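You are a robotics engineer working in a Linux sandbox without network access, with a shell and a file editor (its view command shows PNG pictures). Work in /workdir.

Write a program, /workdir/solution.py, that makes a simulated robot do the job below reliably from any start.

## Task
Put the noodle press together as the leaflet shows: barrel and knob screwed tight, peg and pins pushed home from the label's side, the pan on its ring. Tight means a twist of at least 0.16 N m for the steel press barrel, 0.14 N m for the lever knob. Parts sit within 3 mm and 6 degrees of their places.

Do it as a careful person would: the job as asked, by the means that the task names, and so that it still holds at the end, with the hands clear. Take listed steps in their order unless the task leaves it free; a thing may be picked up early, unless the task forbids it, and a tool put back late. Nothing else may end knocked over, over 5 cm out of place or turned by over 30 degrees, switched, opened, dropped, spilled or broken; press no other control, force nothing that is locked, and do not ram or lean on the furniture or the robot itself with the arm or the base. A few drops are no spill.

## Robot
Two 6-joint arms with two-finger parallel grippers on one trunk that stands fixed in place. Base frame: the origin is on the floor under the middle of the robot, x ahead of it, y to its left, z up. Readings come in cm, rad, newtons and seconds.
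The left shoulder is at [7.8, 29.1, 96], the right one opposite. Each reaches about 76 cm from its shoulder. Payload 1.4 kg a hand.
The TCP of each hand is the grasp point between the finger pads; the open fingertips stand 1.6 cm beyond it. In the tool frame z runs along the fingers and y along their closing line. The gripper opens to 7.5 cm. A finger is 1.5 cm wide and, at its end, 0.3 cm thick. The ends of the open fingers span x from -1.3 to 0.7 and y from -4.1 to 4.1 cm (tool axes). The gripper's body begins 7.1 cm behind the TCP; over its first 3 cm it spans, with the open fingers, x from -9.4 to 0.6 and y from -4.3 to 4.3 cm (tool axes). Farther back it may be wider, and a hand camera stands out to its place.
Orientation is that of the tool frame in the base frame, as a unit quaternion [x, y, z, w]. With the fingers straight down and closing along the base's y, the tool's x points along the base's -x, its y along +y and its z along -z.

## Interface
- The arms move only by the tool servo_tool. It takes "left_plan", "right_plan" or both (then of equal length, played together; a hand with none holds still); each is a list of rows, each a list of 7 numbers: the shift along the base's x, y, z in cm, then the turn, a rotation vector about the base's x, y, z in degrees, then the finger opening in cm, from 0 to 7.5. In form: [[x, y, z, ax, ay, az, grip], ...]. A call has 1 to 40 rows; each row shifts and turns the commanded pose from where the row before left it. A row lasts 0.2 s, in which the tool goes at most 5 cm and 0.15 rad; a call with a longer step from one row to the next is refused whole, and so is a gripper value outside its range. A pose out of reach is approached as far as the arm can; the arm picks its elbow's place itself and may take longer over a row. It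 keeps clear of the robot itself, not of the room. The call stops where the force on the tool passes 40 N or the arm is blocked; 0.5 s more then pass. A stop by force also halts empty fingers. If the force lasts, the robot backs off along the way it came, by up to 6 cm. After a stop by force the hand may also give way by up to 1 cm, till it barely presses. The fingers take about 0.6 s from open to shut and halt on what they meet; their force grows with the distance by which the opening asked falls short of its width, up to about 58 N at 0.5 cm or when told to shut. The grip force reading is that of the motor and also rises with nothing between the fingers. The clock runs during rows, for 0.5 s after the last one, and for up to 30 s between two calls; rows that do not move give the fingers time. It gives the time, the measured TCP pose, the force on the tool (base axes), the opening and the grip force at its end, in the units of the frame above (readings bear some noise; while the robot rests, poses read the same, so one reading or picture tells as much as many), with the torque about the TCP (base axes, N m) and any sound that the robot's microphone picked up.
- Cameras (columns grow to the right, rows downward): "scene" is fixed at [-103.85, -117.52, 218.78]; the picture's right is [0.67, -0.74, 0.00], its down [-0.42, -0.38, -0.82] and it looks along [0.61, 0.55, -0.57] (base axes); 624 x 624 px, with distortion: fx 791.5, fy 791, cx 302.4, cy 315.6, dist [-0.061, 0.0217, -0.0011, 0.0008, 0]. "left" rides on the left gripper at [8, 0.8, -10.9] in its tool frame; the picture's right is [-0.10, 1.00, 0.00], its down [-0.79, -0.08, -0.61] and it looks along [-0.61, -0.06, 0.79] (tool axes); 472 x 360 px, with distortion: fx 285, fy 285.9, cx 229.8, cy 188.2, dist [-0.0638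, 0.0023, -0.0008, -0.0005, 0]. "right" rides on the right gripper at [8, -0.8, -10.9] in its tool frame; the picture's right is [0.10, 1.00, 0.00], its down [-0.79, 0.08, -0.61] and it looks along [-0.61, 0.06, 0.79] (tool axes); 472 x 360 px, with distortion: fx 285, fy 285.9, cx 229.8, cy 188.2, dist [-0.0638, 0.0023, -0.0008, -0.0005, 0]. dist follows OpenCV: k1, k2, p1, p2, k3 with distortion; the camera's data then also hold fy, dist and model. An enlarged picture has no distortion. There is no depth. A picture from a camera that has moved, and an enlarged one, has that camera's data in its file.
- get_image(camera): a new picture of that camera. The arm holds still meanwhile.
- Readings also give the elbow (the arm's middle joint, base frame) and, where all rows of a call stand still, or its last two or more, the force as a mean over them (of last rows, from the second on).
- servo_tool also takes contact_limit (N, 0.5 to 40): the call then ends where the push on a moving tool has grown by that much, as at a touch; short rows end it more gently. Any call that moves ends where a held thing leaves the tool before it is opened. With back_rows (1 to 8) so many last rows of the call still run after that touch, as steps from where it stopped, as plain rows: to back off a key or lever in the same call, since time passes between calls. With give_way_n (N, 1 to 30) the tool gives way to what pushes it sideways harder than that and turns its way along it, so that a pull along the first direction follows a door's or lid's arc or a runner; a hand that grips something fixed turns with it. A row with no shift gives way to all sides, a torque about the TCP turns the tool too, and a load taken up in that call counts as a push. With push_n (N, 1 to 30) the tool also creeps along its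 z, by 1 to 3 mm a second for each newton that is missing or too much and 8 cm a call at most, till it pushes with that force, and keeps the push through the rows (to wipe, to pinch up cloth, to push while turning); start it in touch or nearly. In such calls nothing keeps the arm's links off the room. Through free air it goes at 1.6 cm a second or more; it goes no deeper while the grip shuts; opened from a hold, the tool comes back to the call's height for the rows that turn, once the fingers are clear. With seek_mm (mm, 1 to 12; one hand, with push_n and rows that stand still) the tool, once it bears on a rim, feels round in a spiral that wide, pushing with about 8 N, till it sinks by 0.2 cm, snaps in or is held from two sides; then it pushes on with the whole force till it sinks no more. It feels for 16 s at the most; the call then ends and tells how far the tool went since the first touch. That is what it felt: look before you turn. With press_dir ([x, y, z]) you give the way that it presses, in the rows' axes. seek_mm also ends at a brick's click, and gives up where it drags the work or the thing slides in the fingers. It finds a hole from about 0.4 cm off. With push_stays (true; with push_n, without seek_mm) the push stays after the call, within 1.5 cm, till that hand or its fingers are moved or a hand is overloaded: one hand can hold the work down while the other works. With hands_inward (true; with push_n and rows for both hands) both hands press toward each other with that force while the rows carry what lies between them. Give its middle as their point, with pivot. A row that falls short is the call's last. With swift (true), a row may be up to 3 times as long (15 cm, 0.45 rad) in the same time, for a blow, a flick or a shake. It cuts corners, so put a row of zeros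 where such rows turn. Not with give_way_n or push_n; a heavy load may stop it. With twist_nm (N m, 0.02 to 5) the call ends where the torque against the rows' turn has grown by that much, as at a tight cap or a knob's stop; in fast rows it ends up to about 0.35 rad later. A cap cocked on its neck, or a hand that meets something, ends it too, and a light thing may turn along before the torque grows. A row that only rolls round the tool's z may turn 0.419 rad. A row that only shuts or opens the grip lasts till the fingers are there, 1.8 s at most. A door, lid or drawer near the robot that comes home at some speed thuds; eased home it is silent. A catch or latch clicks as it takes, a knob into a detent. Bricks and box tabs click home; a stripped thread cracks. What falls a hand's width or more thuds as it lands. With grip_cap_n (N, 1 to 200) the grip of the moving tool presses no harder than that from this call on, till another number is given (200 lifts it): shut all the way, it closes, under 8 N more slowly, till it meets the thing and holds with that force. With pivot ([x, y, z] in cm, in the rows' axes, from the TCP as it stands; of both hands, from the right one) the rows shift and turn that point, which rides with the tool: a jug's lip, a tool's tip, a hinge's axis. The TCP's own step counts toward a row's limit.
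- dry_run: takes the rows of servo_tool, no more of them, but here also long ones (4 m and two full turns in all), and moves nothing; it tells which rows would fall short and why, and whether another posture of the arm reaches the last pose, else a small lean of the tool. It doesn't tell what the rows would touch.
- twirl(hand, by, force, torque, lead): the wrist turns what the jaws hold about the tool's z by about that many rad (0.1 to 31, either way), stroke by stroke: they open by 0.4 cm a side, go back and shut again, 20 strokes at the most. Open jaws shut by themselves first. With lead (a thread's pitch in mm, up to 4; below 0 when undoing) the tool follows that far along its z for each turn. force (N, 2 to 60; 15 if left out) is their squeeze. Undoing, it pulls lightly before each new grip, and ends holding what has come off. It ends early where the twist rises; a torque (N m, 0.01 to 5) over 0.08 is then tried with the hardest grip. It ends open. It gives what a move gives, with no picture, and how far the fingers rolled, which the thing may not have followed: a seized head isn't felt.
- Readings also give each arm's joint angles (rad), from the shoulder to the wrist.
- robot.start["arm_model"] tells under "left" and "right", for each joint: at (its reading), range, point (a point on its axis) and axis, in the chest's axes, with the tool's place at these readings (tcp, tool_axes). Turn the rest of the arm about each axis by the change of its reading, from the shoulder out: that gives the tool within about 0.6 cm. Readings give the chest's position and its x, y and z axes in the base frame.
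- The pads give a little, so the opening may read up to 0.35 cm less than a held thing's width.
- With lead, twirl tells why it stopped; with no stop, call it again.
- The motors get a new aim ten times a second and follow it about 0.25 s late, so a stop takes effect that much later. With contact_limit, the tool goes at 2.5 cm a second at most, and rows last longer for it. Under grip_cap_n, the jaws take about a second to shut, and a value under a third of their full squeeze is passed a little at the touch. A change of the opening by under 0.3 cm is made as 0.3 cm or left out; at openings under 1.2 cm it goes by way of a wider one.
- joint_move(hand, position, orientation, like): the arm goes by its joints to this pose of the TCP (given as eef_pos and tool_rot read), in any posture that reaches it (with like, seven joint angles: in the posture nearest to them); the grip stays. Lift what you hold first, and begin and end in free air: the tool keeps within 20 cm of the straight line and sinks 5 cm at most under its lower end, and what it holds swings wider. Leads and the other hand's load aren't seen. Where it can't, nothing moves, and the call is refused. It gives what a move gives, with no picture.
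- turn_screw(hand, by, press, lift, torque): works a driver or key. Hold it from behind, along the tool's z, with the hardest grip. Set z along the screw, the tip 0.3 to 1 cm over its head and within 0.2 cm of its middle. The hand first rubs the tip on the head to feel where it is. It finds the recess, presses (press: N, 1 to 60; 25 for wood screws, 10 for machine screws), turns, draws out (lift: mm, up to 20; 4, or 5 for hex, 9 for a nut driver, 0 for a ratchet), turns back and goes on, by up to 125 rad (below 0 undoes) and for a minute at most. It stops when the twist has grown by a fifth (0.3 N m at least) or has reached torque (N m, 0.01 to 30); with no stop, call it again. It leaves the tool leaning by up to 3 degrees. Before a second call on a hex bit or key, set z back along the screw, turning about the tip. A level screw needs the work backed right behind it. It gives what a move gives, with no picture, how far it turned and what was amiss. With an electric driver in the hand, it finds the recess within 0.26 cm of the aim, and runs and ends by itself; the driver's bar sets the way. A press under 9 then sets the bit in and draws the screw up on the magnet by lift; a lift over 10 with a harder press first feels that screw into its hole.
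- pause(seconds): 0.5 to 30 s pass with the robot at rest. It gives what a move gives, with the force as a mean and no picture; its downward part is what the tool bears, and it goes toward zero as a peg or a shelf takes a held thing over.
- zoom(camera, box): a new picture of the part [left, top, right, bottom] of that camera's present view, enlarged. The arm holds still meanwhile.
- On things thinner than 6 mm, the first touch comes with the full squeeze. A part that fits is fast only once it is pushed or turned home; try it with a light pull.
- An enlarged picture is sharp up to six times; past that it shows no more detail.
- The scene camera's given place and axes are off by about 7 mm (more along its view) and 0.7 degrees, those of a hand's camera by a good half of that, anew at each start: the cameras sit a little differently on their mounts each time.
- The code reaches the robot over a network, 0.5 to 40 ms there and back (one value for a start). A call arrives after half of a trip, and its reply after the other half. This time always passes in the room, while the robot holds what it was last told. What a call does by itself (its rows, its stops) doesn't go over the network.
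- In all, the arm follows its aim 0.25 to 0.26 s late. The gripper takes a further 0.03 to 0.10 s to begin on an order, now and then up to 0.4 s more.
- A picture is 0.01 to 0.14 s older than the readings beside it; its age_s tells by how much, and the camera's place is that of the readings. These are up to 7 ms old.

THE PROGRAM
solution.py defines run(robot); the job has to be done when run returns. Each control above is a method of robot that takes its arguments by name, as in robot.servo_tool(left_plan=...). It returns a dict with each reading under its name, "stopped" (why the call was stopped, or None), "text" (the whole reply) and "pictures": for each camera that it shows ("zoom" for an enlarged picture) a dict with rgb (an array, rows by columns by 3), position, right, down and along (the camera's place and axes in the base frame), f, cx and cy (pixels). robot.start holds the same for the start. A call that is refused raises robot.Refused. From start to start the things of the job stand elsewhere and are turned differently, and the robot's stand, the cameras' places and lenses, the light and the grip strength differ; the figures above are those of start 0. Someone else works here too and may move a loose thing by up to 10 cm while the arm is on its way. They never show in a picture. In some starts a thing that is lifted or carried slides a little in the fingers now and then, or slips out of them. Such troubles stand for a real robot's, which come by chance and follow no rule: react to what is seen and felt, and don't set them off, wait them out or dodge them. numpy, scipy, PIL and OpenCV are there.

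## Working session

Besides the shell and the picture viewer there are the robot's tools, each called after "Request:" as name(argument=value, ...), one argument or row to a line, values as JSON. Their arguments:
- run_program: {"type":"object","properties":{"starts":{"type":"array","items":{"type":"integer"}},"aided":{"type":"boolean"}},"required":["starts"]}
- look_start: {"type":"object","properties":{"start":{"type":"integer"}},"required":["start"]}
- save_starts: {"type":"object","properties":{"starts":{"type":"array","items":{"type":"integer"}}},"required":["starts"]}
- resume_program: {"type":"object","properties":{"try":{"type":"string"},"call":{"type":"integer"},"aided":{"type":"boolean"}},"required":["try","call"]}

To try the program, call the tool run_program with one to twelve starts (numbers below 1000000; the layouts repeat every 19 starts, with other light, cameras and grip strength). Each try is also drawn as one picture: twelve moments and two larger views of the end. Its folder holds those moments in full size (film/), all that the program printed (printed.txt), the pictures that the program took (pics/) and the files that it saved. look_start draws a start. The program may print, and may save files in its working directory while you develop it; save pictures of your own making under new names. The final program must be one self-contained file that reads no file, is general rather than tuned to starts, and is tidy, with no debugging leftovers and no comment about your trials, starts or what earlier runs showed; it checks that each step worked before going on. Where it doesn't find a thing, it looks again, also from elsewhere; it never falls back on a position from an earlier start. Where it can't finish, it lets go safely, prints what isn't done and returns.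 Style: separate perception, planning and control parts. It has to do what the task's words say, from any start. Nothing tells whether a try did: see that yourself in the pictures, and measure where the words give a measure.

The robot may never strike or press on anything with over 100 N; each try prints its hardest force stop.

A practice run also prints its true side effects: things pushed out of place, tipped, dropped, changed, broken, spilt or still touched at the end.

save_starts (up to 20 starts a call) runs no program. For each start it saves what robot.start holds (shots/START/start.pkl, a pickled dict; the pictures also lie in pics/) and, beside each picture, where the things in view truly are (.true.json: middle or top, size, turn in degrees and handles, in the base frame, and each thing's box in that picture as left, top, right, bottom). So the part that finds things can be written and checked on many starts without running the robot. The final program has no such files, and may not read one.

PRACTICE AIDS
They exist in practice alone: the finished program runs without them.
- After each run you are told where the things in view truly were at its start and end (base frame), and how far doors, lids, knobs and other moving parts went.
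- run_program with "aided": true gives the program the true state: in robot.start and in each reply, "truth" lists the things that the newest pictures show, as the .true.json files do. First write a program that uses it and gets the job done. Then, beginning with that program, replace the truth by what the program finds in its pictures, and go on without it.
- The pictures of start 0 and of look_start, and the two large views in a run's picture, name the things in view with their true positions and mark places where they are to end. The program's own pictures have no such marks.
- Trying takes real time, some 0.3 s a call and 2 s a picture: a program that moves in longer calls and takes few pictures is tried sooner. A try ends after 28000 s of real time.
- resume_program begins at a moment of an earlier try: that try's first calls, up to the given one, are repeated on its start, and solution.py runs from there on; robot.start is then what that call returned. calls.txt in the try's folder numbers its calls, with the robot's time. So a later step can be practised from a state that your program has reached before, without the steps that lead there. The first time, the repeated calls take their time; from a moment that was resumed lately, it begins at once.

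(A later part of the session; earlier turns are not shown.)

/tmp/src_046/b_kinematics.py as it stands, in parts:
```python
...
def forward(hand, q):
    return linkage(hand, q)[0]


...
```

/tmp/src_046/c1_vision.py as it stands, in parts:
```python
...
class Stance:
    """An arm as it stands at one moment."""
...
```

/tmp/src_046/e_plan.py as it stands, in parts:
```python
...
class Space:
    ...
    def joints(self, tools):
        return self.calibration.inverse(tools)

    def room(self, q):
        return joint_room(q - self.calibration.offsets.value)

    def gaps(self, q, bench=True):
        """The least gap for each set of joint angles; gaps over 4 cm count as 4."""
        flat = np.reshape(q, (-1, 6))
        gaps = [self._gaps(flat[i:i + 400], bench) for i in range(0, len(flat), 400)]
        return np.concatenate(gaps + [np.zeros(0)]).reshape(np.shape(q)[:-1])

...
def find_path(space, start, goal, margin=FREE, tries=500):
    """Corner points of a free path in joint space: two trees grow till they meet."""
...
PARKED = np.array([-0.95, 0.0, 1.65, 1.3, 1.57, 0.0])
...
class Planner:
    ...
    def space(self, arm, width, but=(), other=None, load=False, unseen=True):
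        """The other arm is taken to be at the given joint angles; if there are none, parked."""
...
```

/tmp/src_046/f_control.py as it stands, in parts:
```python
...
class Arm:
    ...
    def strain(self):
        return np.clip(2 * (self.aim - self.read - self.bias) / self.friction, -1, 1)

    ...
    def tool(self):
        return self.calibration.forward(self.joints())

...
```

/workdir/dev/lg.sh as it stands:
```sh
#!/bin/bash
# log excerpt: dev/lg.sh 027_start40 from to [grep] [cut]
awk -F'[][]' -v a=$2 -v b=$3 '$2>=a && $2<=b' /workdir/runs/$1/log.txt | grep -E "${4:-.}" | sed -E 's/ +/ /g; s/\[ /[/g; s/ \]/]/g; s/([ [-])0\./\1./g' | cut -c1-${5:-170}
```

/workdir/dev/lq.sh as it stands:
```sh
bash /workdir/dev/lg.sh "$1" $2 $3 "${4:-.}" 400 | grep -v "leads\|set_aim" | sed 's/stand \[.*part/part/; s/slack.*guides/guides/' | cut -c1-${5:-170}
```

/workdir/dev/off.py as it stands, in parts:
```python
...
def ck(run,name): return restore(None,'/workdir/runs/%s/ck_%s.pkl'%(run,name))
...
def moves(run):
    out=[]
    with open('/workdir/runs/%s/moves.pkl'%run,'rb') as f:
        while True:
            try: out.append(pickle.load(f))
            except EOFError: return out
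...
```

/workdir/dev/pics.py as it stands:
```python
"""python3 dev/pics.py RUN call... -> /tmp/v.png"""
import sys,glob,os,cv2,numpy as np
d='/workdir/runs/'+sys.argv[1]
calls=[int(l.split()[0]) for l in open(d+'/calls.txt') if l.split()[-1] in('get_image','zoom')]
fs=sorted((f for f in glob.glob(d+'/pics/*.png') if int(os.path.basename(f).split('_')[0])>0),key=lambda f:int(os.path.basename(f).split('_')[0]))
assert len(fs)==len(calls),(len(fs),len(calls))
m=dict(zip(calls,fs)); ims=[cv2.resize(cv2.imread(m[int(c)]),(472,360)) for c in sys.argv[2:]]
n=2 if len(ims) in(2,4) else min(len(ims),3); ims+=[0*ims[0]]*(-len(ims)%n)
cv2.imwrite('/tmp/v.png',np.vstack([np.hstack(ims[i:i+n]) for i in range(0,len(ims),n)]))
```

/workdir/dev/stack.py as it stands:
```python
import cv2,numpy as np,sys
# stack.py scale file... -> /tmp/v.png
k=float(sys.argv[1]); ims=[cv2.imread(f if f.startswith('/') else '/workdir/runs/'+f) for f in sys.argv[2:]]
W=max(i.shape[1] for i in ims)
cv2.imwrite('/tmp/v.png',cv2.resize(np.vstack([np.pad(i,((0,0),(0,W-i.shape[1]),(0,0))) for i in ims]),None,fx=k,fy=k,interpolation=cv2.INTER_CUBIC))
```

```bash
cd /workdir && cat >> dev/off.py <<'EOF'
def at_call(run,job,call):
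    """set the arms as they stood after a call"""
    ms=moves(run)
    for h,a in job.arms.items():
        m=[m for m in ms if m['hand']==h and m['call']<=call][-1]
        a.read,a.aim,a.width,a.bias,a.friction=m['read'],m['aims'][-1],m['width'],m['bias'],m['friction']; a.grip=a.width
        a.stance=Stance(a.calibration,a.read,a.strain(),a.width)
EOF
cat > /tmp/p3.py <<'EOF'
exec(open('/workdir/dev/off.py').read())
job=ck('046_start96','pivot_pin'); at_call('046_start96',job,772)
L,R=job.arms['left'],job.arms['right']
print(L.joints(),R.joints(),L.tool()[:3,3],R.tool()[:3,3])
sp=job.planner.space(L,L.width,other=R.joints(),load=True)
print('gap',sp.gaps(L.joints()),'room',sp.room(L.joints()),sp.gaps(PARKED))
for m in moves('046_start96'):
    if 766<m['call']<=773: print(m['call'],m['hand'],m['who'],len(m['aims']),m['read'], sp.gaps(m['aims']+L.calibration.offsets.value).round(1) if m['hand']=='left' else '')
import time
for tries in (500,2000):
    t0=time.time()
    try: print(len(find_path(sp,L.joints(),PARKED,tries=tries)))
    except Stuck as e: print(e)
    print(time.time()-t0)
EOF
python3 /tmp/p3.py; sed -n "$(grep -n '^class Planner' src/e_plan.py | cut -d: -f1),+150p" src/e_plan.py
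```

```text
[0.95 0.93 1.34 0.12 1.83 0.28] [0.84 0.8  0.85 0.74 1.37 1.75] [ 43.39 -16.01  80.38] [ 41.63  20.83 102.57]
gap 1.6197526818784276 room 0.852027452022488 4.0
770 left ['begin_way', 'go', 'travel', 'follow'] 57 [0.95 0.92 1.34 0.1  1.82 0.27] [1.9 2.4 1.7 1.4 2.  2.7 3.1 2.2 1.9 2.3 2.9 1.9 2.2 3.9 4.  4.  4.  4.  4.  4.  4.  4.  4.  4.  4.  4.  4.  4.  4.  4.  4.  4.  4.  4.  4.  4.  4.  3.4 2.7 3.7 3.9 4.  2.8 2.  2.  3.  3.4 3.4 2.9
 2.2 1.9 1.9 1.7 1.7 1.9 2.2 2.5]
773 left ['run', 'persist', 'recover', 'relax'] 2 [0.95 0.92 1.34 0.1  1.83 0.27] [2.4 2.3]
773 right ['run', 'persist', 'recover', 'relax'] 2 [0.84 0.79 0.84 0.77 1.38 1.69] 
no free path for the left arm
1.3475048542022705
no free path for the left arm
6.218627452850342
class Planner:
    def __init__(self, room, arms):
        self.room, self.arms = room, arms
        self.random = np.random.default_rng(0)
        self.known_grasps = {}
        self.unrest = 0.0

    def partner(self, arm):
        return self.arms[HANDS[1 - HANDS.index(arm.hand)]]

    def space(self, arm, width, but=(), other=None, load=False, unseen=True):
        """The other arm is taken to be at the given joint angles; if there are none, parked."""
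        partner = self.partner(arm)
        riding = hand_balls(partner.width)
        if partner.held:
            skin = apply(partner.held.local(), partner.held.shape.skin)
            riding = np.vstack([riding, np.c_[skin, np.full(len(skin), 0.5)]])
        centres, radii = partner.calibration.balls(np.reshape(PARKED if other is None else other, (-1, 6)), riding)
        balls = centres.reshape(-1, 3), np.tile(radii, len(centres))
        carried = apply(arm.held.local(), arm.held.shape.skin) if load and arm.held else None
        unknown = [(UNSEEN, np.eye(4), 0.0)] if self.room.missing and unseen else []
        return Space(arm, self.room.solids(but) + [(TRUNK, np.eye(4), 0.0)] + unknown, balls, width, carried)

    def path(self, arm, goal, other):
        """A path with as wide a berth as can be had; a load gets more, as it may slide in the fingers."""
        space = self.space(arm, max(arm.width, arm.grip), other=other, load=True)
        for margin in (3.5, FREE) if arm.held else (FREE,):
            try:
                return find_path(space, arm.joints(), goal, margin, tries=120)
            except Stuck:
                pass
        return find_path(space, arm.joints(), goal, margin=1.2)

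    def view(self, arm, points, distances=(15, 30), shun=(), but=(), other=None, lowest=12, roam=False):
        """Joint angles from which the arm's camera sees the points, across the shunned directions."""
        n, target = 8000, points.mean(0)
        rise, side = self.random.uniform(lowest, 80, n) * DEG, self.random.uniform(0, 2 * np.pi, n)
        out = np.c_[np.cos(rise) * np.cos(side), np.cos(rise) * np.sin(side), np.sin(rise)]
        distance = self.random.uniform(*distances, n)
        bearing = self.random.uniform((-0.25, -0.36, 1), (0.25, -0.2, 1), (n, 3))
        cameras = np.tile(np.eye(4), (n, 1, 1))
        cameras[:, :3, :3] = basis(-out, self.random.normal(size=(n, 3))) @ np.swapaxes(basis(bearing, X), 1, 2)
        cameras[:, :3, 3] = target + distance[:, None] * out
        space = self.space(arm, arm.width, other=other)
        q = space.joints(cameras @ inv(arm.camera))
        costs = distance / 30 + 0.25 * np.abs(q - arm.joints()).max(1) + sum(1.5 * (out @ u) ** 2 for u in shun)
        if roam:
            costs -= 0.6 * np.minimum(np.abs(q - arm.joints())[:, 3:], 1.3).sum(1)
        order = np.flatnonzero(space.room(q) > 0.1)
        solids = [(b.shape, b.pose()) for b in self.room.bodies if b not in but and not isinstance(b.carrier, Arm)]
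        partner = self.partner(arm)
        screens = [partner.calibration.balls(at, hand_balls(partner.width)) for at in ([PARKED] if other is None else other[:2])]
        for point in points:
            eyes = cameras[order, :3, 3] + 1.2 * self.random.normal(size=(3, len(order), 3))
            costs[order] += 6 / len(points) * hidden_from(point, eyes.reshape(-1, 3), solids, screens).reshape(3, -1).mean(0)
        order = order[np.argsort(costs[order])]
        for batch in np.array_split(order, len(order) // 100 + 1):
            free = batch[space.gaps(q[batch]) > FREE + 0.4]
            if len(free):
                return q[free[0]]
        raise Stuck("no view for the %s camera" % arm.hand)

    def survey(self, arm, points, count):
        """Joint angles of views that together show points on the bench from several sides."""
        space = self.space(arm, 0)
        q = self.random.uniform((-0.7, -0.6, 0.6, -1.3, 0.6, -1.7), (1.2, 1.0, 2.3, 1.4, 2.5, 1.7), (40000, 6))
        cameras = arm.calibration.forward(q) @ arm.camera
        q = q[(cameras[:, 2, 2] < -0.6) & (cameras[:, 2, 3] > BENCH + 24) & (cameras[:, 2, 3] < BENCH + 52)][:2500]
        q = q[space.gaps(q) > FREE + 0.4][:700]
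        cameras = arm.calibration.forward(q) @ arm.camera
        rays = points - cameras[:, None, :3, 3]
        ranges = norm(rays)
        rays /= ranges[..., None]
        u, v, w = np.moveaxis(rays @ cameras[:, :3, :3], -1, 0)
        worth = (np.abs(u) < 0.74 * w) & (v > -0.58 * w) & (v < 0.3 * w) & (np.abs(u) > 0.7 * (v + 0.16 * w))
        worth = worth * np.clip(45 / ranges, 0, 1) ** 2 * np.clip(-2.5 * rays[..., 2] - 0.9, 0, 1)
        chosen, novelty = [], np.ones(worth.shape)
        for _ in range(count):
            i = (worth * novelty).sum(1).argmax()
            novelty *= 1 - worth[i] * (0.45 + 0.55 * np.exp(-norm(rays - rays[i]) ** 2 / 0.15))
            chosen.append(q[i])
        tour = [arm.joints()]
        while chosen:
            tour.append(chosen.pop(int(norm(np.array(chosen) - tour[-1]).argmin())))
        return tour[1:]

    def grasps(self, kind, pose, bold=False):
        down = np.round(-pose[2, :3] * 4) / 4
        key = (kind, bold, *down)
        if key not in self.known_grasps:
            self.known_grasps[key] = Grasps(kind, -Z if down[2] < -0.9 else -pose[2, :3], bold)
        return self.known_grasps[key]

    def costs(self, arm, ways, widths, but=(), snug=False, leeway=0.0):
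        """Costs of ways for open fingers; snug fingers are open by just enough to let go."""
        costs = np.full(len(ways), np.inf)
        for width in set(widths):
            space = self.space(arm, width + 0.7 if snug else opening(width), but)
            costs[widths == width] = way_costs(space, ways[widths == width], leeway=leeway)
        return costs

    def clearance(self, transfer):
        """How near the arm comes to other things as it takes a part from where that is now believed to be."""
        space = self.space(transfer.arm, opening(transfer.width), [transfer.body])
        return space.gaps(space.joints(bench_ways(transfer.body.pose() @ transfer.grasp)[1:3]), bench=False).min()

    def pick_costs(self, arm, body, grasps, leeway=0.0):
        costs = grasps.costs + self.unrest * self.random.random(len(grasps.costs))
        return costs + self.costs(arm, bench_ways(body.pose() @ grasps.poses), grasps.widths, [body], leeway=leeway)

    def seat_costs(self, arm, step, body, poses, widths, stand, leeway=0.0):
        """Costs of taking a part into the press, for each grasp and each of the part's like turns."""
        held = (SYMMETRY[step.kind][None] @ poses[:, None]).reshape(-1, 4, 4)
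        ways = (stand @ step.route)[None] @ held[:, None]
        ways = np.concatenate([ways, backed(ways[:, -1:], 3.5)], 1)
        costs = self.costs(arm, ways, np.repeat(widths, len(SYMMETRY[step.kind])), [body], True, leeway)
        if step.kind in SCREWED:
            costs += np.nan_to_num(2 - SIDE[arm.hand] * arm.calibration.inverse(ways[:, 1])[:, 5])
        return costs.reshape(len(poses), -1)

    def roll_range(self, arm, tool, width, but):
        """How far the tool can roll back and on about its own z."""
        angles, space = np.arange(-45, 46) * 0.1, self.space(arm, width, but)
        q = space.joints(np.array([tool @ turn(Z, a) for a in angles]))
        good = space.room(q) > 0.1
        good[good] = space.gaps(q[good]) > FINE
        good[1:] &= np.abs(np.diff(np.nan_to_num(q), axis=0)).max(1) < 0.5
        return -0.1 * np.cumprod(good[44::-1]).sum(), 0.1 * np.cumprod(good[46:]).sum()

    def backing(self, arm, step, other):
        """A tool pose with the fingertips on the far face, either side of a pin, and their point of touch."""
        stand, options = self.room.stand.pose(), []
        face, width, spins = BACKINGS[step.name]
        far = shift(step.seat[0, 3], face, step.seat[2, 3])
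        for spin, tilt in itertools.product(np.array(spins) * DEG, np.arange(-50, 51, 10) * DEG):
            touch = np.array([0.8 * np.clip(-6 * tilt, -1, 1), 0, 1.6])
            options.append((stand @ far @ turn(Y, spin) @ turn(X, np.pi / 2) @ turn(Y, tilt) @ shift(*-touch), touch))
        tools, inward = np.array([tool for tool, _ in options]), stand[:3, :3] @ step.inward
        space = self.space(arm, width, other=other)
        costs = way_costs(space, np.stack([moved(tools, d * inward) for d in (4.0, 0.7, 2.0)], 1))
        pusher = apply(self.partner(arm).calibration.forward(other[-1]), HAND_BALLS[:, :3])
        for i in np.flatnonzero(np.isfinite(costs)):
            levers = jacobian(arm.hand, space.joints(tools[i]), options[i][1])[:3].T @ inward
            costs[i] += 0.1 * norm(levers[3:]) + 10 / (norm(apply(tools[i], HAND_BALLS[:, :3])[:, None] - pusher).min() - 3)
        if not np.isfinite(costs.min()):
            raise Stuck("no room to back the press")
        return options[costs.argmin()]

    def direct(self, body, step, leeway):
        """The best way to take a part from where it lies straight into the press, or None."""
        best, grasps = None, self.grasps(body.kind, body.pose(), leeway > 0)
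```

```bash
cd /workdir && bash dev/lq.sh 046_start102 66 92 | cut -c1-260 | tail -22; cat > /tmp/p4.py <<'EOF'
exec(open('/workdir/dev/off.py').read())
for m in moves('046_start102'):
    if 74<m['call']<=82: print(m['call'],m['hand'],m['who'][1:],len(m['aims']),m['read'],(m['aims'][-1]-m['read']).round(3),forward(m['hand'],m['read'])[:3,3],'F',m['force'],'w',m['width'])
EOF
python3 /tmp/p4.py; ls runs/046_start102/fit_00[78]*
```

```text
[72] calibrated [.69 .69 .72 .72 .74 .69 .73 .71 .77 .73 .73 .77]
[72] [('stand', array([54.09, 26.06, -1.59])), ('leaflet', array([81.74, 25.37, -1.57])), ('pan', array([69.81, 56.61, 2.85])), ('lever', array([34.64, 23.39, -2.23])), (
[72] CHECKPOINT cal real 253 s
[72] route [54.09 26.06 -1.59] 24 ['lever']
[72] relay lever left [45. 68. -3.] 3.6 .0
[74] refind lever .6 227 [-.51 -.03 -.01 .02]
[80] !! [] stopped in row 1 (left hand): the force on the tool passed its limit at 51 N (the readings are from after the stop); the commanded pose is now the measured one
[80] TROUBLE stopped in row 1 (left hand): the force on the tool passed its limit at 51 N (the readings are from after the stop); the commanded pose is now the measured o
[81] search ['lever'] 3
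75 left ['close_on', 'glide', 'follow'] 3 [0.39 0.32 2.34 0.39 2.08 1.32] [-0.01  0.01  0.01 -0.02  0.01 -0.01] [33.94 23.26 78.32] F [-0.2 -2.2  1.9] w 4.0
76 left ['close_on', 'glide', 'follow'] 4 [0.37 0.34 2.34 0.34 2.06 1.26] [-0.03  0.07  0.02 -0.09 -0.01  0.01] [34.04 23.55 77.52] F [-7.7 -5.2 23.3] w 4.01
77 left ['close_on', 'settle', 'follow'] 3 [0.36 0.34 2.34 0.35 2.04 1.26] [-0.04  0.08  0.02 -0.1   0.01  0.03] [34.09 23.6  77.52] F [-9.4 -6.3 27. ] w 4.02
78 left ['close_on', 'settle', 'follow'] 2 [0.36 0.35 2.32 0.37 2.05 1.27] [-0.04  0.08  0.03 -0.12  0.04  0.04] [34.12 23.67 77.47] F [-9.6 -7.4 29.2] w 4.03
79 left ['close_on', 'settle', 'follow'] 2 [0.36 0.37 2.31 0.39 2.05 1.28] [-0.04  0.09  0.03 -0.13  0.05  0.04] [34.06 23.69 77.32] F [-8.1 -6.5 31.1] w 4.03
80 left ['grip', 'close_on', 'set_grip'] 1 [0.34 0.4  2.32 0.34 2.11 1.29] [-0.02  0.06  0.01 -0.08 -0.01  0.02] [34.64 24.93 76.64] F [-7.83 -5.48 29.71] w 0.0
81 left ['persist', 'recover', 'relax'] 2 [0.34 0.39 2.31 0.36 2.11 1.29] [-0.01  0.04  0.01 -0.05  0.02  0.01] [34.44 25.07 76.91] F [-2.1  1.1  1.7] w 0.0
81 right ['persist', 'recover', 'relax'] 2 [-0.95 -0.01  1.64  1.3   1.58 -0.  ] [-0.    0.   -0.   -0.   -0.    0.01] [ 21.7  -52.23 102.36] F [-1.  -0.4 -0.4] w 0.0
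runs/046_start102/fit_0074_lever.jpg
```

```bash
cd /workdir && python3 dev/stack.py 2 046_start102/fit_0074_lever.jpg; bash dev/lq.sh 046_start102 81 140 | cut -c1-200 | head
```

```text
[81] search ['lever'] 3
[108] found [('barrel', array([39.61, 42.2 , -.01]), np.float64(1.0)), ('lever', array([36.09, 31.41, -2.26]), np.float64(0.03))]
[108] route [54.09 26.06 -1.59] 23 ['lever']
[108] handover lever left [33.02 -5.26 99.86] [array([-.55, .84, . , 1.72, -1.07, 1.3]), array([.34, . , -.94, -3.34, . , 2.18])]
[110] refind lever .88 186 [.23 -.01 .16 -.01]
[114] grip lever left 2.55 [.22 -.03 .06 -. -.01 .]
[120] hold lever .75 .11 [-. -. -.09 . . .] down [.67 .61 .43]
[123] hold lever .74 .19 [.03 -.01 .13 .01 . -.] down [.67 .61 .43]
[126] grip lever right 1.75 [-.07 -.01 -.02 -. -. -.]
[132] SLID lever .83 .95 [. .02 .05 .01 -.05 .01] down [-.33 . .94]
```

View /tmp/v.png

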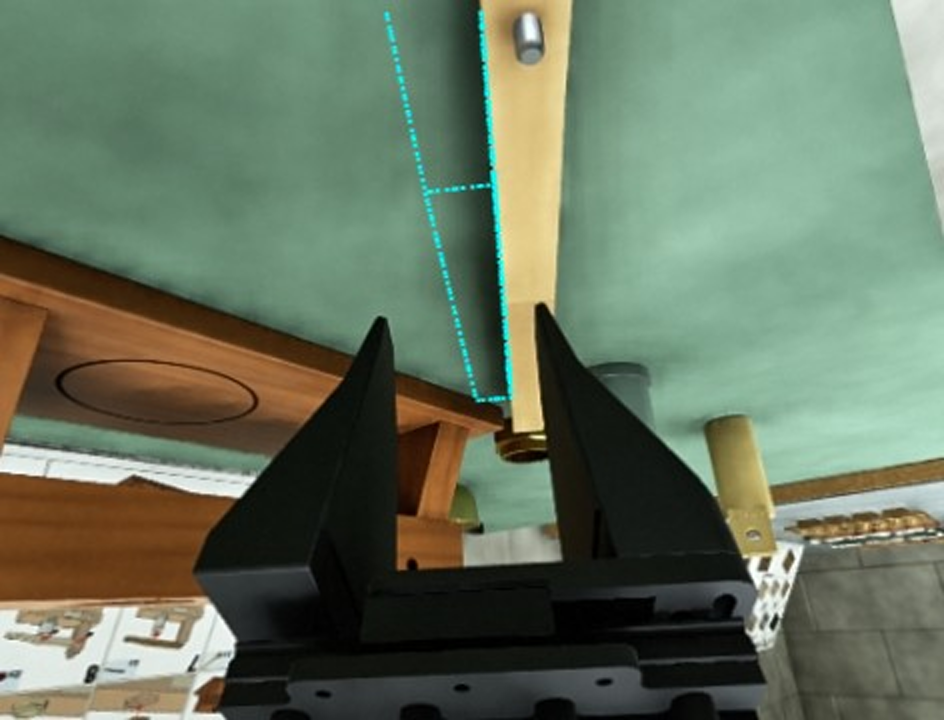

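```bash
cd /workdir && cat src/c2_finder.py src/d_room.py
```

```text
# ======================================================================================
# Perception 2: finding things anywhere on the bench by their colour and outline
# ======================================================================================

CELL, CORNER, CELLS = 0.5, np.array([12.0, -64.0]), np.array([176, 312])
PAINTS = {"stand": ["brown"], "upright": ["brown"], "head": ["red"], "knob": ["red"], "barrel": ["steel"],
          "leaflet": ["grey"], "pin": ["red", "steel"], "pan": ["yellow", "steel"]}

# The directions in a part that can point down when it lies still, the usual one first.
DOWNS = {
    "die": [-Z, Z, Y],
    "barrel": [-Z, Z, (1, 0, 0.055)],
    "plunger": [-Z, X, Y, X + Y, X - Y, Z],
    "upright": [-Z, Y, X],
    "lever": [-Z, Y, -Y, (0.1, 0, 1), (-0.01, 0, 1)],
    "head": [-Z, X, Y],
    "knob": [-Z, X, (1, 0, -0.44), (0.75, 0, 1), Z],
    "pan": [-Z, Z],
    "pin": [(0, 0.079, -1), -Y],
    "peg": [(0, 0.05, -1), -Y],
}
GROOVES = [turn(Z, angle) @ shift(x, -2.5, 1.6) for x in (-5, 0, 5) for angle in (0, np.pi)]
PERIODS = {"die": 60, "barrel": 1, "knob": 1, "plunger": 180, "upright": 180, "head": 180, "rest": 180, "block": 180,
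           "stand": 180}


def resting(kind, down):
    """The pose of a thing on a top at z = 0 with one of its directions pointing down."""
    down = np.array(down, float)
    axis = np.cross(down, -Z)
    pose = turn(axis / norm(axis) if norm(axis) else X, np.arccos(-down[2] / norm(down)))
    lowest = apply(pose, np.vstack(SHAPES[kind].hulls))[:, 2].min()
    return shift(0, 0, -lowest * (norm(down + Z) > 0)) @ pose


def rest_poses(kind):
    return [resting(kind, down) for down in DOWNS.get(kind, [-Z])]


def on_top(shift_spread, turn_spread, lean=0.1):
    """Spread of a thing that lies on the bench, about a level pivot."""
    return spread6((shift_spread, shift_spread, 0.02 + lean / 10), (lean, lean, turn_spread))


def stand_on_bench(body, pose, spread):
    pivot = shift(*apply(pose, body.shape.middle)[:2], BENCH)
    body.put(pivot, spread, inv(pivot) @ pose)


def colour_agreement(picture, body, others):
    """The shares of a body's visible silhouette that have its paint and the bench's, and its pixels."""
    mask = picture.silhouette(body.shape, picture.view_of(body))
    if mask.any():
        eye = picture.pose()[:3, 3]
        mask &= picture.open_view([b for b in others if b is not body and
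                                   norm(b.middle() - eye) - b.shape.radius < norm(body.middle() - eye)], 0)
    paints, count = picture.paints(), mask.sum()
    own = sum(paints[p][mask].sum() for p in set(PAINTS.get(body.kind, ["yellow"])))
    bare = np.maximum(paints["green"][mask] - 2.0 * paints["steel"][mask], 0).sum()
    return own / 255 / max(count, 1), bare / 255 / max(count, 1), count


class Finder:
    """Searches a set of pictures for things that the known bodies do not account for."""

    def __init__(self, pictures, known, allowed=True):
        self.pictures, self.known, self.allowed = pictures, list(known), allowed
        self.open = [p.open_view(known) for p in pictures]
        for picture, mask in zip(pictures, self.open):
            v, u = np.indices(mask.shape)
            rays = np.dstack([(np.dstack([u, v]) - picture.centre) / picture.focal, np.ones(mask.shape)])
            mask &= rays @ picture.pose()[2, :3] < -0.3 * norm(rays)

    def accept(self, body):
        self.known.append(body)
        for picture, mask in zip(self.pictures, self.open):
            mask &= ~picture.silhouette(body.shape, picture.view_of(body), 2)

    def votes(self, paints, heights):
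        """For cells at some heights over the bench: the share of views with each paint, and their number."""
        sums = np.zeros((len(heights), *CELLS, 4), np.float32)
        for picture, mask in zip(self.pictures, self.open):
            layers = np.dstack([picture.paints()[p] for p in (paints * 3)[:3]] + [np.full(mask.shape, 255, np.uint8)])
            layers *= mask[..., None]
            camera = picture.intrinsics() @ inv(picture.pose())[:3]
            for total, height in zip(sums, heights):
                cells = np.array([[0, CELL, CORNER[0]], [CELL, 0, CORNER[1]], [0, 0, BENCH + height], [0, 0, 1]])
                total += cv2.warpPerspective(layers, camera @ cells, tuple(int(n) for n in CELLS[::-1]),
                                             flags=cv2.INTER_LINEAR | cv2.WARP_INVERSE_MAP)
        views = sums[..., 3] / 255
        return {p: sums[..., i] / 255 / (views + 0.3) for i, p in enumerate(paints)}, views

    def bench(self):
        """The cells of the bench's top."""
        shares, views = self.votes(["green"], [0.0])
        green = ((shares["green"][0] > 0.45) & (views[0] > 0.9)).astype(np.uint8)
        _, labels, stats, _ = cv2.connectedComponentsWithStats(cv2.morphologyEx(green, cv2.MORPH_OPEN, np.ones((5, 5))))
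        large = 1 + np.flatnonzero(stats[1:, cv2.CC_STAT_AREA] > 0.15 * stats[1:, cv2.CC_STAT_AREA].max(initial=0))
        cells = cv2.findNonZero(np.isin(labels, large).astype(np.uint8))
        return green > 0 if cells is None else cv2.fillConvexPoly(green * 0, cv2.convexHull(cells), 1) > 0

    def candidates(self, kind, rest, count):
        """The poses, of a thing that lies in a given way, which the colours speak for most."""
        shape, random = SHAPES[kind], np.random.default_rng(0)
        rest = shift(*-apply(rest, shape.middle)[:2], 0) @ rest
        corners = apply(rest, np.vstack(shape.hulls))
        low, high = corners.min(0) - (2, 2, 0), corners.max(0) + (2, 2, 0)
        large = kind in ("stand", "leaflet")
        high[2], samples = (1.0, 200) if large else (high[2], 70)
        step = 0.5 if high[2] - low[2] < 3 else 1.0
        heights = np.arange(low[2] + step / 2 + 0.1, high[2], step)
        points = random.uniform(low, high, (8000, 3))
        level = random.integers(len(heights), size=len(points))
        points[:, 2] = heights[level]
        local = apply(inv(rest), points)
        depths = np.array([(local @ p[:, :3].T + p[:, 3]).max(-1) for p in shape.planes])
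        paints = list(dict.fromkeys(PAINTS.get(kind, ["yellow"])))
        shares, _ = self.votes(paints + ["green"], heights)
        groups = [(np.flatnonzero((depths[i::len(paints)] < -0.08).any(0))[:samples],
                   1.5 * shares[p] if p == "steel" else shares[p] - 1.2 * shares["green"], 1 / (1 + i))
                  for i, p in enumerate(paints)]
        shell = np.flatnonzero(np.abs(depths.min(0) - 1.3) < 0.6)[:samples]
        groups.append((shell, 0.5 * shares["green"] - shares[paints[0]], 0.4 + 0.4 * len(paints)))
        cells = np.argwhere((cv2.dilate(groups[0][1].max(0), np.ones((13, 13) if kind == "pin" else (5, 5))) > 0.3) & self.allowed)
        cells = cells[(cells % (2 if large else 1) == 0).all(1)]
        period = PERIODS.get(kind, 360) if abs(rest[2, 2]) > 0.9 else 360
        yaws = np.linspace(0, period * DEG, int(period * DEG * min(shape.radius, 12) / 0.7) + 1, endpoint=False)
        if kind == "leaflet":
            yaws = yaws[np.sin(yaws) < -0.8]
        scores = np.zeros((len(yaws), len(cells)), np.float32)
        for chosen, field, weight in groups:
            field = np.pad(field, ((0, 0), (60, 60), (60, 60)))
            starts, strides = (cells + 60) @ (field.shape[2], 1), np.array([field.shape[2], 1])
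            for score, yaw in zip(scores, yaws):
                offsets = np.round(apply(turn(Z, yaw), points[chosen])[:, :2] / CELL).astype(int) @ strides
                score += weight * field.ravel()[starts + (offsets + level[chosen] * field[0].size)[:, None]].mean(0)
        found = []
        least = max(0.05, 0.6 * scores.max(initial=0) - 0.05)
        while len(found) < count and scores.max(initial=0) > least:
            k, i = np.unravel_index(scores.argmax(), scores.shape)
            found.append((float(scores[k, i]), on_bench(*(CORNER + CELL * cells[i]), yaws[k]) @ rest))
            alike = np.abs(wrap(yaws - yaws[k], period * DEG)) < 0.6
            scores[np.ix_(alike, norm(cells - cells[i]) * CELL < 1.5 + shape.radius / 4)] = 0
        return found

    def is_borne(self, body):
        """Whether a body rests on the bench or on a known thing."""
        under = apply(body.pose(), body.shape.skin) - 0.6 * Z
        return under[:, 2].min() < BENCH or any(b.shape.distance(apply(inv(b.pose()), under)).min() < 0 for b in self.known)

    def best_pictures(self, body, count):
        sizes = [(p.silhouette(body.shape, p.view_of(body)) & mask).sum() for p, mask in zip(self.pictures, self.open)]
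        return [self.pictures[i] for i in np.argsort(sizes)[::-1][:count] if sizes[i] > 60]

    def find(self, kind, rests, count=4, lean=0.1):
        """The best-fitting body of a kind, or None."""
        candidates = [(colour + 0.25 * (rest is rests[0]), pose) for rest in rests
                      for colour, pose in self.candidates(kind, rest, count if rest is rests[0] else 2)]
        if kind in ("pin", "peg"):
            candidates += [(0.85, b.pose() @ groove) for b in self.known if b.kind == "rest" for groove in GROOVES]
        if kind == "die":
            candidates = [(colour, pose @ turn(Z, a * DEG)) for colour, pose in candidates for a in (0, 20, 40)]
        if kind == "stand":
            candidates = [(colour, pose @ end) for colour, pose in candidates for end in turns(Z, 2)]
        best, best_score = None, 0.0
        for colour, pose in candidates:
            body = Body(kind, np.eye(4), np.ones(6))
            angle = 10 if kind == "die" else np.clip(40 / body.shape.radius, 3, 8)
            stand_on_bench(body, pose, on_top(0.5 + body.shape.radius / 25, angle, lean))
            if not self.is_borne(body):
                continue
            pictures = self.best_pictures(body, 5)
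            quality, edges = fit(pictures, [body], self.known)[body]
            shares = np.array([colour_agreement(p, body, self.known) for p in pictures]).reshape(-1, 3)
            paint, green = shares[:, 2] @ shares[:, :2] / max(shares[:, 2].sum(), 1)
            score = quality + 0.4 * (paint - green) + 0.2 * colour
            if quality > 0.4 and edges > 30 and paint > min(0.3, 1.5 - 2 * quality) and score > best_score:
                best, best_score = body, score
        return best


HELD_SPREAD = spread6((0.3, 0.06, 0.35), (0.8, 3.5, 0.8))


def fit_held(pictures, body, bodies):
    """Fit a part in the fingers, which may have slid down or swung; gives the fit's quality."""
    body.loosen(HELD_SPREAD)
    held, down = body.pivot @ body.rest, -body.carrier.tool()[2, :3] * (1, 0, 1)
    droop = np.copysign(DEG, np.cross(apply(held, body.shape.middle), down)[1])
    guesses = [(d, 0) for d in (0, 0.8, 1.6, 2.4, 3.2)] + [*itertools.product((0, 0.8), (10, 20, 32)), (0, -8), (0, -18)]
    tries = []
    for slide, angle in guesses:
        body.put(np.eye(4), HELD_SPREAD, turn(Y, droop * angle) @ moved(held, slide * down), body.carrier)
        quality, count = fit(pictures, [body], bodies)[body]
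        tries.append((quality * count / (count + 15) + 0.04 * (not tries), quality, body.local()))
    _, quality, best = max(tries, key=lambda t: t[0])
    body.put(np.eye(4), HELD_SPREAD, best, body.carrier)
    return quality


def rough_stands(pictures):
    """Poses of the stand by its colour alone, which needs no calibration, and each one end for end."""
    return [pose @ end for _, pose in Finder(pictures, []).candidates("stand", np.eye(4), 2) for end in turns(Z, 2)]


def adjust(pictures, bodies, inflate=2.0):
    """Fit bodies, arms and cameras to the pictures; gives the matches, picture by picture."""
    adjustment = Adjustment([b.error for b in bodies] + [u for p in pictures for u in p.unknowns])
    matches = []
    for picture in pictures:
        match = adjustment.match(picture, bodies[0], bodies, 1.5 if matches else 1.0)
        if match.quality > 0.45:
            matches.append(match)
            adjustment.solve(matches, rounds=1)
    for widen in (3.0, 2.0):
        matches = [adjustment.match(p, b, bodies, widen) for p in pictures for b in bodies]
        adjustment.solve([m for m in matches if m.quality > 0.45])
    return matches


def calibrate(pictures, guesses):
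    """Calibrate the arms and cameras on pictures of the stand; gives the stand and each picture's agreement."""
    unknowns, tries = [u for p in pictures for u in p.unknowns], []
    for first, guess in itertools.product((0, 2), guesses):
        assign(unknowns, [0 * u.value for u in unknowns])
        stand = Body("stand", guess, on_top(2.0, 6.0))
        matches = adjust(pictures[first:] + pictures[:first], [stand])
        agreement = np.array([m.agreement() if m.count else 0.0 for m in matches])
        tries.append((agreement.mean(), stand, agreement, [u.value for u in unknowns]))
        if agreement.min() > 0.48 and agreement.mean() > 0.62:
            break
    _, stand, agreement, values = max(tries, key=lambda t: t[0])
    assign(unknowns, values)
    return stand, agreement


# ======================================================================================
# Perception 3: what is believed about the bench
# ======================================================================================

FIXTURES = ("leaflet", "block", "rest")
INVENTORY = ("leaflet", "pan", "lever", "block", "rest", "upright", "upright", "plunger", "head", "die", "knob",
             "peg", "pin", "pin", "barrel")

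# The space that things may fill as long as their places are not known.
UNSEEN = (Shape().box(0, 100, -100, 100, 60, 95.5, edges=False).box(64, 100, -100, 100, 60, 103, edges=False)
          .box(74, 100, -100, 100, 60, 180, edges=False))
WALL = Shape().box(0, 30, -120, 120, 60, 200, edges=False)
REACH_AREA = np.array([(x, y) for x in np.arange(15, 80, 2.5) for y in np.arange(-60, 86, 2.5)])


class Room:
    """The things whose places are known, and the kinds of those that are missing."""

    def __init__(self):
        self.bodies, self.seated, self.stand = [], {}, None
        self.missing, self.last_seen = list(INVENTORY), []
        self.obstacles, self.top = [], True
        self.bench = self.off_bench = np.zeros((0, 2))

    def loose(self):
        return [b for b in self.bodies if b.carrier is None and b is not self.stand and b.kind not in FIXTURES]

    def solids(self, but=()):
        """Shapes, poses and extra berths of all that stands still."""
        found = list(self.obstacles)
        for body in self.bodies:
            if body not in but and (body.carrier is None or body.carrier is self.stand):
                free = body.carrier is None and body is not self.stand
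                found.append((body.shape, body.pose(), free * (0.6 if body.kind == "upright" else 0.2)))
        return found

    def map_bench(self, top):
        """Take over the cells of the bench's top; a wall may stand behind its far edge."""
        cells = np.argwhere(np.ones(CELLS, bool)[::3, ::3]) * 3
        inside, rim = (cv2.morphologyEx(top.astype(np.uint8), op, np.ones((7, 7)))[tuple(cells.T)] > 0
                       for op in (cv2.MORPH_ERODE, cv2.MORPH_GRADIENT))
        self.top, self.bench, self.off_bench = top, CORNER + CELL * cells[inside], CORNER + CELL * cells[rim]
        self.obstacles = [(WALL, shift(self.bench[:, 0].max(), 0, 0), 0.0)]

    def lose(self, body):
        self.last_seen.append(body.middle())
        self.missing.append(body.kind)
        if body is not self.stand:
            self.bodies.remove(body)

    def check(self, pictures):
        """Give up the belief in things on the bench whose places show the bare bench."""
        for body in [b for b in self.bodies if b.carrier is None and b.kind not in self.missing]:
            shares = np.array([colour_agreement(p, body, self.bodies) for p in pictures])
            if shares[:, 2].sum() > 150 and shares[:, 2] @ (shares[:, 1] - shares[:, 0]) > 0.15 * shares[:, 2].sum():
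                stand_on_bench(body, body.pose(), on_top(0.5, 3))
                if fit([p for p, share in zip(pictures, shares) if share[2] > 30], [body], self.bodies)[body][0] < 0.42:
                    self.lose(body)

    def seek(self, pictures, upset):
        """Look for the missing things and give those found. Upset ones may lie on any side, also on the stand's base."""
        if "stand" in self.missing:
            others = [b for b in self.bodies if b.carrier is None and b is not self.stand]
            found = Finder(pictures, others, self.top).find("stand", [np.eye(4)], 3)
            if found is None:
                return []
            stand_on_bench(self.stand, found.pose(), on_top(0.3, 2))
            self.missing.remove("stand")
        finder, known = Finder(pictures, self.bodies, self.top), len(self.bodies)
        for kind in sorted(self.missing, key=INVENTORY.index):
            rests = [moved(rest, height * Z) for height in (0.0, 1.6) for rest in rest_poses(kind)]
            found = finder.find(kind, rests, lean=2.5) if upset and kind not in FIXTURES else finder.find(kind, rests[:1])
            if found is not None:
                finder.accept(found)
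                self.bodies.append(found)
                self.missing.remove(kind)
        if not self.missing:
            self.last_seen = []
        return self.bodies[known:]
```

```bash
cd /workdir && bash dev/lq.sh 046_start103 222 960 | grep -v "^\[[0-9]*\] \(route\|measure\)" | cut -c1-230 | head -70
```

```text
[224] refind stand .74 359 [.25 .18 .01 .]
[224] fetch barrel left 1.5 [. . -1.] eye 83
[226] refind barrel .63 256 [.01 .17 .01 -.]
[229] grip barrel left 4.41 [-.04 -.03 .02 -.01 . .]
[230] line up barrel .86
[232] !! ['heard: thud'] stopped in row 11 (left hand): the held thing left the tool; the commanded pose is now the measured one
[232] TROUBLE stopped in row 11 (left hand): the held thing left the tool; the commanded pose is now the measured one
[233] search ['barrel'] 3
[259] found [('pin', array([45.92, -14.44, .39]), np.float64(1.0)), ('barrel', array([47.93, 46.62, 3.07]), np.float64(-.07))]
[259] handover barrel left [48.36 -13.41 97.84] [array([.77, -. , .64, -.31, . , 3.24]), array([. , -.5 , -.87, . , .2 , 3.85])]
[262] refind barrel .45 205 [.26 -.02 -.07 -.]
[262] refind barrel .45 205 [.26 -.02 -.07 -.]
[262] refind barrel .45 205 [.26 -.02 -.07 -.]
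[262] TROUBLE the barrel is not where it was
[263] search ['barrel'] 3
[290] found [('pin', array([39.02, -11.64, 1.34]), np.float64(1.0)), ('pin', array([45.92, -14.44, .39]), np.float64(1.0))]
[290] search ['barrel'] 4
[321] found [('pin', array([39.02, -11.64, 1.34]), np.float64(1.0)), ('pin', array([45.92, -14.44, .39]), np.float64(1.0))]
[321] search ['barrel'] 9
[373] found [('pin', array([45.92, -14.44, .39]), np.float64(1.0)), ('barrel', array([48.14, 46.62, 2.54]), np.float64(-.06))]
[373] handover barrel left [45.05 13.93 107.28] [array([.77, -. , .64, -.31, . , 3.24]), array([. , .5 , -.87, . , -.2 , 3.85])]
[375] refind barrel .46 208 [.06 .07 -.09 .01]
[375] refind barrel .46 208 [.06 .07 -.09 .01]
[375] refind barrel .46 208 [.06 .07 -.09 .01]
[375] TROUBLE the barrel is not where it was
[376] search ['barrel'] 3
[403] found [('pin', array([45.92, -14.44, .39]), np.float64(1.0)), ('barrel', array([48.14, 46.63, 2.79]), np.float64(-.06))]
[403] handover barrel left [37.15 -3.29 104.08] [array([.77, -. , .64, -.31, . , 3.24]), array([. , -.5 , -.87, . , .2 , 3.85])]
[405] refind barrel .45 206 [.05 .07 -.09 .]
[405] refind barrel .45 206 [.05 .07 -.09 .]
[405] refind barrel .45 206 [.05 .07 -.09 .]
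[405] TROUBLE the barrel is not where it was
[406] search ['barrel'] 3
[434] found [('pin', array([45.92, -14.44, .39]), np.float64(1.0)), ('barrel', array([48.13, 46.59, 2.14]), np.float64(-.06))]
[434] handover barrel left [39.99 -13.74 98.43] [array([.77, -. , .64, -.31, . , 3.24]), array([. , -.5 , -.87, . , .2 , 3.85])]
[436] refind barrel .45 206 [.14 .07 -.05 .]
[436] refind barrel .45 206 [.14 .07 -.05 .]
[436] refind barrel .45 206 [.14 .07 -.05 .]
[436] TROUBLE the barrel is not where it was
[437] search ['barrel'] 3
[465] found [('pin', array([39.02, -11.64, 1.34]), np.float64(1.0)), ('pin', array([45.92, -14.44, .39]), np.float64(1.0))]
[465] search ['barrel'] 4
[486] found [('pin', array([39.02, -11.64, 1.34]), np.float64(1.0)), ('pin', array([45.92, -14.44, .39]), np.float64(1.0))]
[486] search ['barrel'] 9
[528] found [('pin', array([39.02, -11.64, 1.34]), np.float64(1.0)), ('pin', array([45.92, -14.44, .39]), np.float64(1.0))]
[528] search ['barrel'] 9
[568] found [('pin', array([39.02, -11.64, 1.34]), np.float64(1.0)), ('pin', array([45.92, -14.44, .39]), np.float64(1.0))]
[568] GIVEN UP ['barrel']
[568] TROUBLE can't find the barrel
[569] search ['barrel'] 3
[585] found [('pin', array([39.02, -11.64, 1.34]), np.float64(1.0)), ('pin', array([45.92, -14.44, .39]), np.float64(1.0))]
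[585] search ['barrel'] 4
[605] found [('pin', array([39.02, -11.64, 1.34]), np.float64(1.0)), ('pin', array([45.92, -14.44, .39]), np.float64(1.0))]
[605] search ['barrel'] 9
[656] found [('pin', array([39.02, -11.64, 1.34]), np.float64(1.0)), ('pin', array([45.92, -14.44, .39]), np.float64(1.0))]
[656] search ['barrel'] 9
[698] found [('pin', array([39.02, -11.64, 1.34]), np.float64(1.0)), ('pin', array([45.92, -14.44, .39]), np.float64(1.0))]
[698] GIVEN UP ['barrel']
[698] TROUBLE can't find the barrel
[699] search ['barrel'] 3
[716] found [('pin', array([39.02, -11.64, 1.34]), np.float64(1.0)), ('pin', array([45.92, -14.44, .39]), np.float64(1.0))]
[716] search ['barrel'] 4
[746] found [('pin', array([39.02, -11.64, 1.34]), np.float64(1.0)), ('pin', array([45.92, -14.44, .39]), np.float64(1.0))]
[746] search ['barrel'] 9
[788] found [('pin', array([39.02, -11.64, 1.34]), np.float64(1.0)), ('pin', array([45.92, -14.44, .39]), np.float64(1.0))]
[788] search ['barrel'] 9
[840] found [('pin', array([39.02, -11.64, 1.34]), np.float64(1.0)), ('pin', array([45.92, -14.44, .39]), np.float64(1.0))]
[840] GIVEN UP ['barrel']
[840] TROUBLE can't find the barrel
[841] search ['barrel'] 3
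```

```bash
cd /workdir && bash dev/lq.sh 046_start103 841 990 | grep -v "^\[[0-9]*\] \(route\|measure\)" | cut -c1-230 | head -24; ls runs/046_start103/fit_*barrel* | head -12 | tr '\n' ' '; python3 dev/pics.py 046_start103 252 253 255 256 258 259; cp /tmp/v.png /tmp/v2.png; python3 dev/stack.py 2 046_start103/fit_0262_barrel.jpg
```

```text
[841] search ['barrel'] 3
[869] found [('pin', array([45.92, -14.44, .39]), np.float64(1.0)), ('barrel', array([48.09, 46.66, 2.61]), np.float64(-.05))]
[869] handover barrel left [33.38 -5.59 102.52] [array([.77, -. , .64, -.31, . , 3.24]), array([. , .5 , -.87, . , -.2 , 3.85])]
[871] refind barrel .46 200 [.12 .01 -.07 .]
[871] refind barrel .46 200 [.12 .01 -.07 .]
[871] refind barrel .46 200 [.12 .01 -.07 .]
[874] grip barrel left 4.52 [-.07 -. -.07 -. -. -.]
[878] hold barrel .62 .15 [. .04 .05 -. -.02 .] down [.99 -.1 .12]
[882] hold barrel .52 .06 [.03 -.03 -.02 . . .] down [.99 -.1 .12]
[886] grip barrel right 4.44 [-.13 -.03 .11 -. -. .01]
[892] hold barrel .69 .31 [.27 . .03 -.01 . .01] down [.51 .01 .86]
[898] refind barrel .71 235 [-.06 -.11 . -.]
[898] relay barrel right [52.5 11. -.86] 4.8 .0
[900] refind barrel .66 222 [.07 .08 -.08 .]
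[904] grip barrel right 4.47 [.01 .01 -.1 .01 . -.]
[905] !! [] stopped in row 6 (right hand): the held thing left the tool; the commanded pose is now the measured one
[905] TROUBLE stopped in row 6 (right hand): the held thing left the tool; the commanded pose is now the measured one
[906] search ['barrel'] 3
[935] found [('pin', array([45.92, -14.44, .39]), np.float64(1.0)), ('barrel', array([45.47, -21.99, .07]), np.float64(1.0))]
[935] relay barrel right [52.5 12.5 -.99] 4.45 .0
[938] refind barrel .65 221 [.12 -.05 -.04 .]
[941] grip barrel right 4.49 [-.03 . -.04 . -. .]
[945] hold barrel .67 .16 [-.06 .01 .15 -. . .] down [.64 -. .77]
[952] refind barrel .66 216 [-.03 -.16 -.07 .]
runs/046_start103/fit_0226_barrel.jpg runs/046_start103/fit_0262_barrel.jpg runs/046_start103/fit_0375_barrel.jpg runs/046_start103/fit_0405_barrel.jpg runs/046_start103/fit_0436_barrel.jpg runs/046_start103/fit_0871_barrel.jpg runs/046_start103/fit_0898_barrel.jpg runs/046_start103/fit_0900_barrel.jpg runs/046_start103/fit_0938_barrel.jpg runs/046_start103/fit_0952_barrel.jpg runs/046_start103/fit_0956_barrel.jpg runs/046_start103/fit_0969_barrel.jpg 
```

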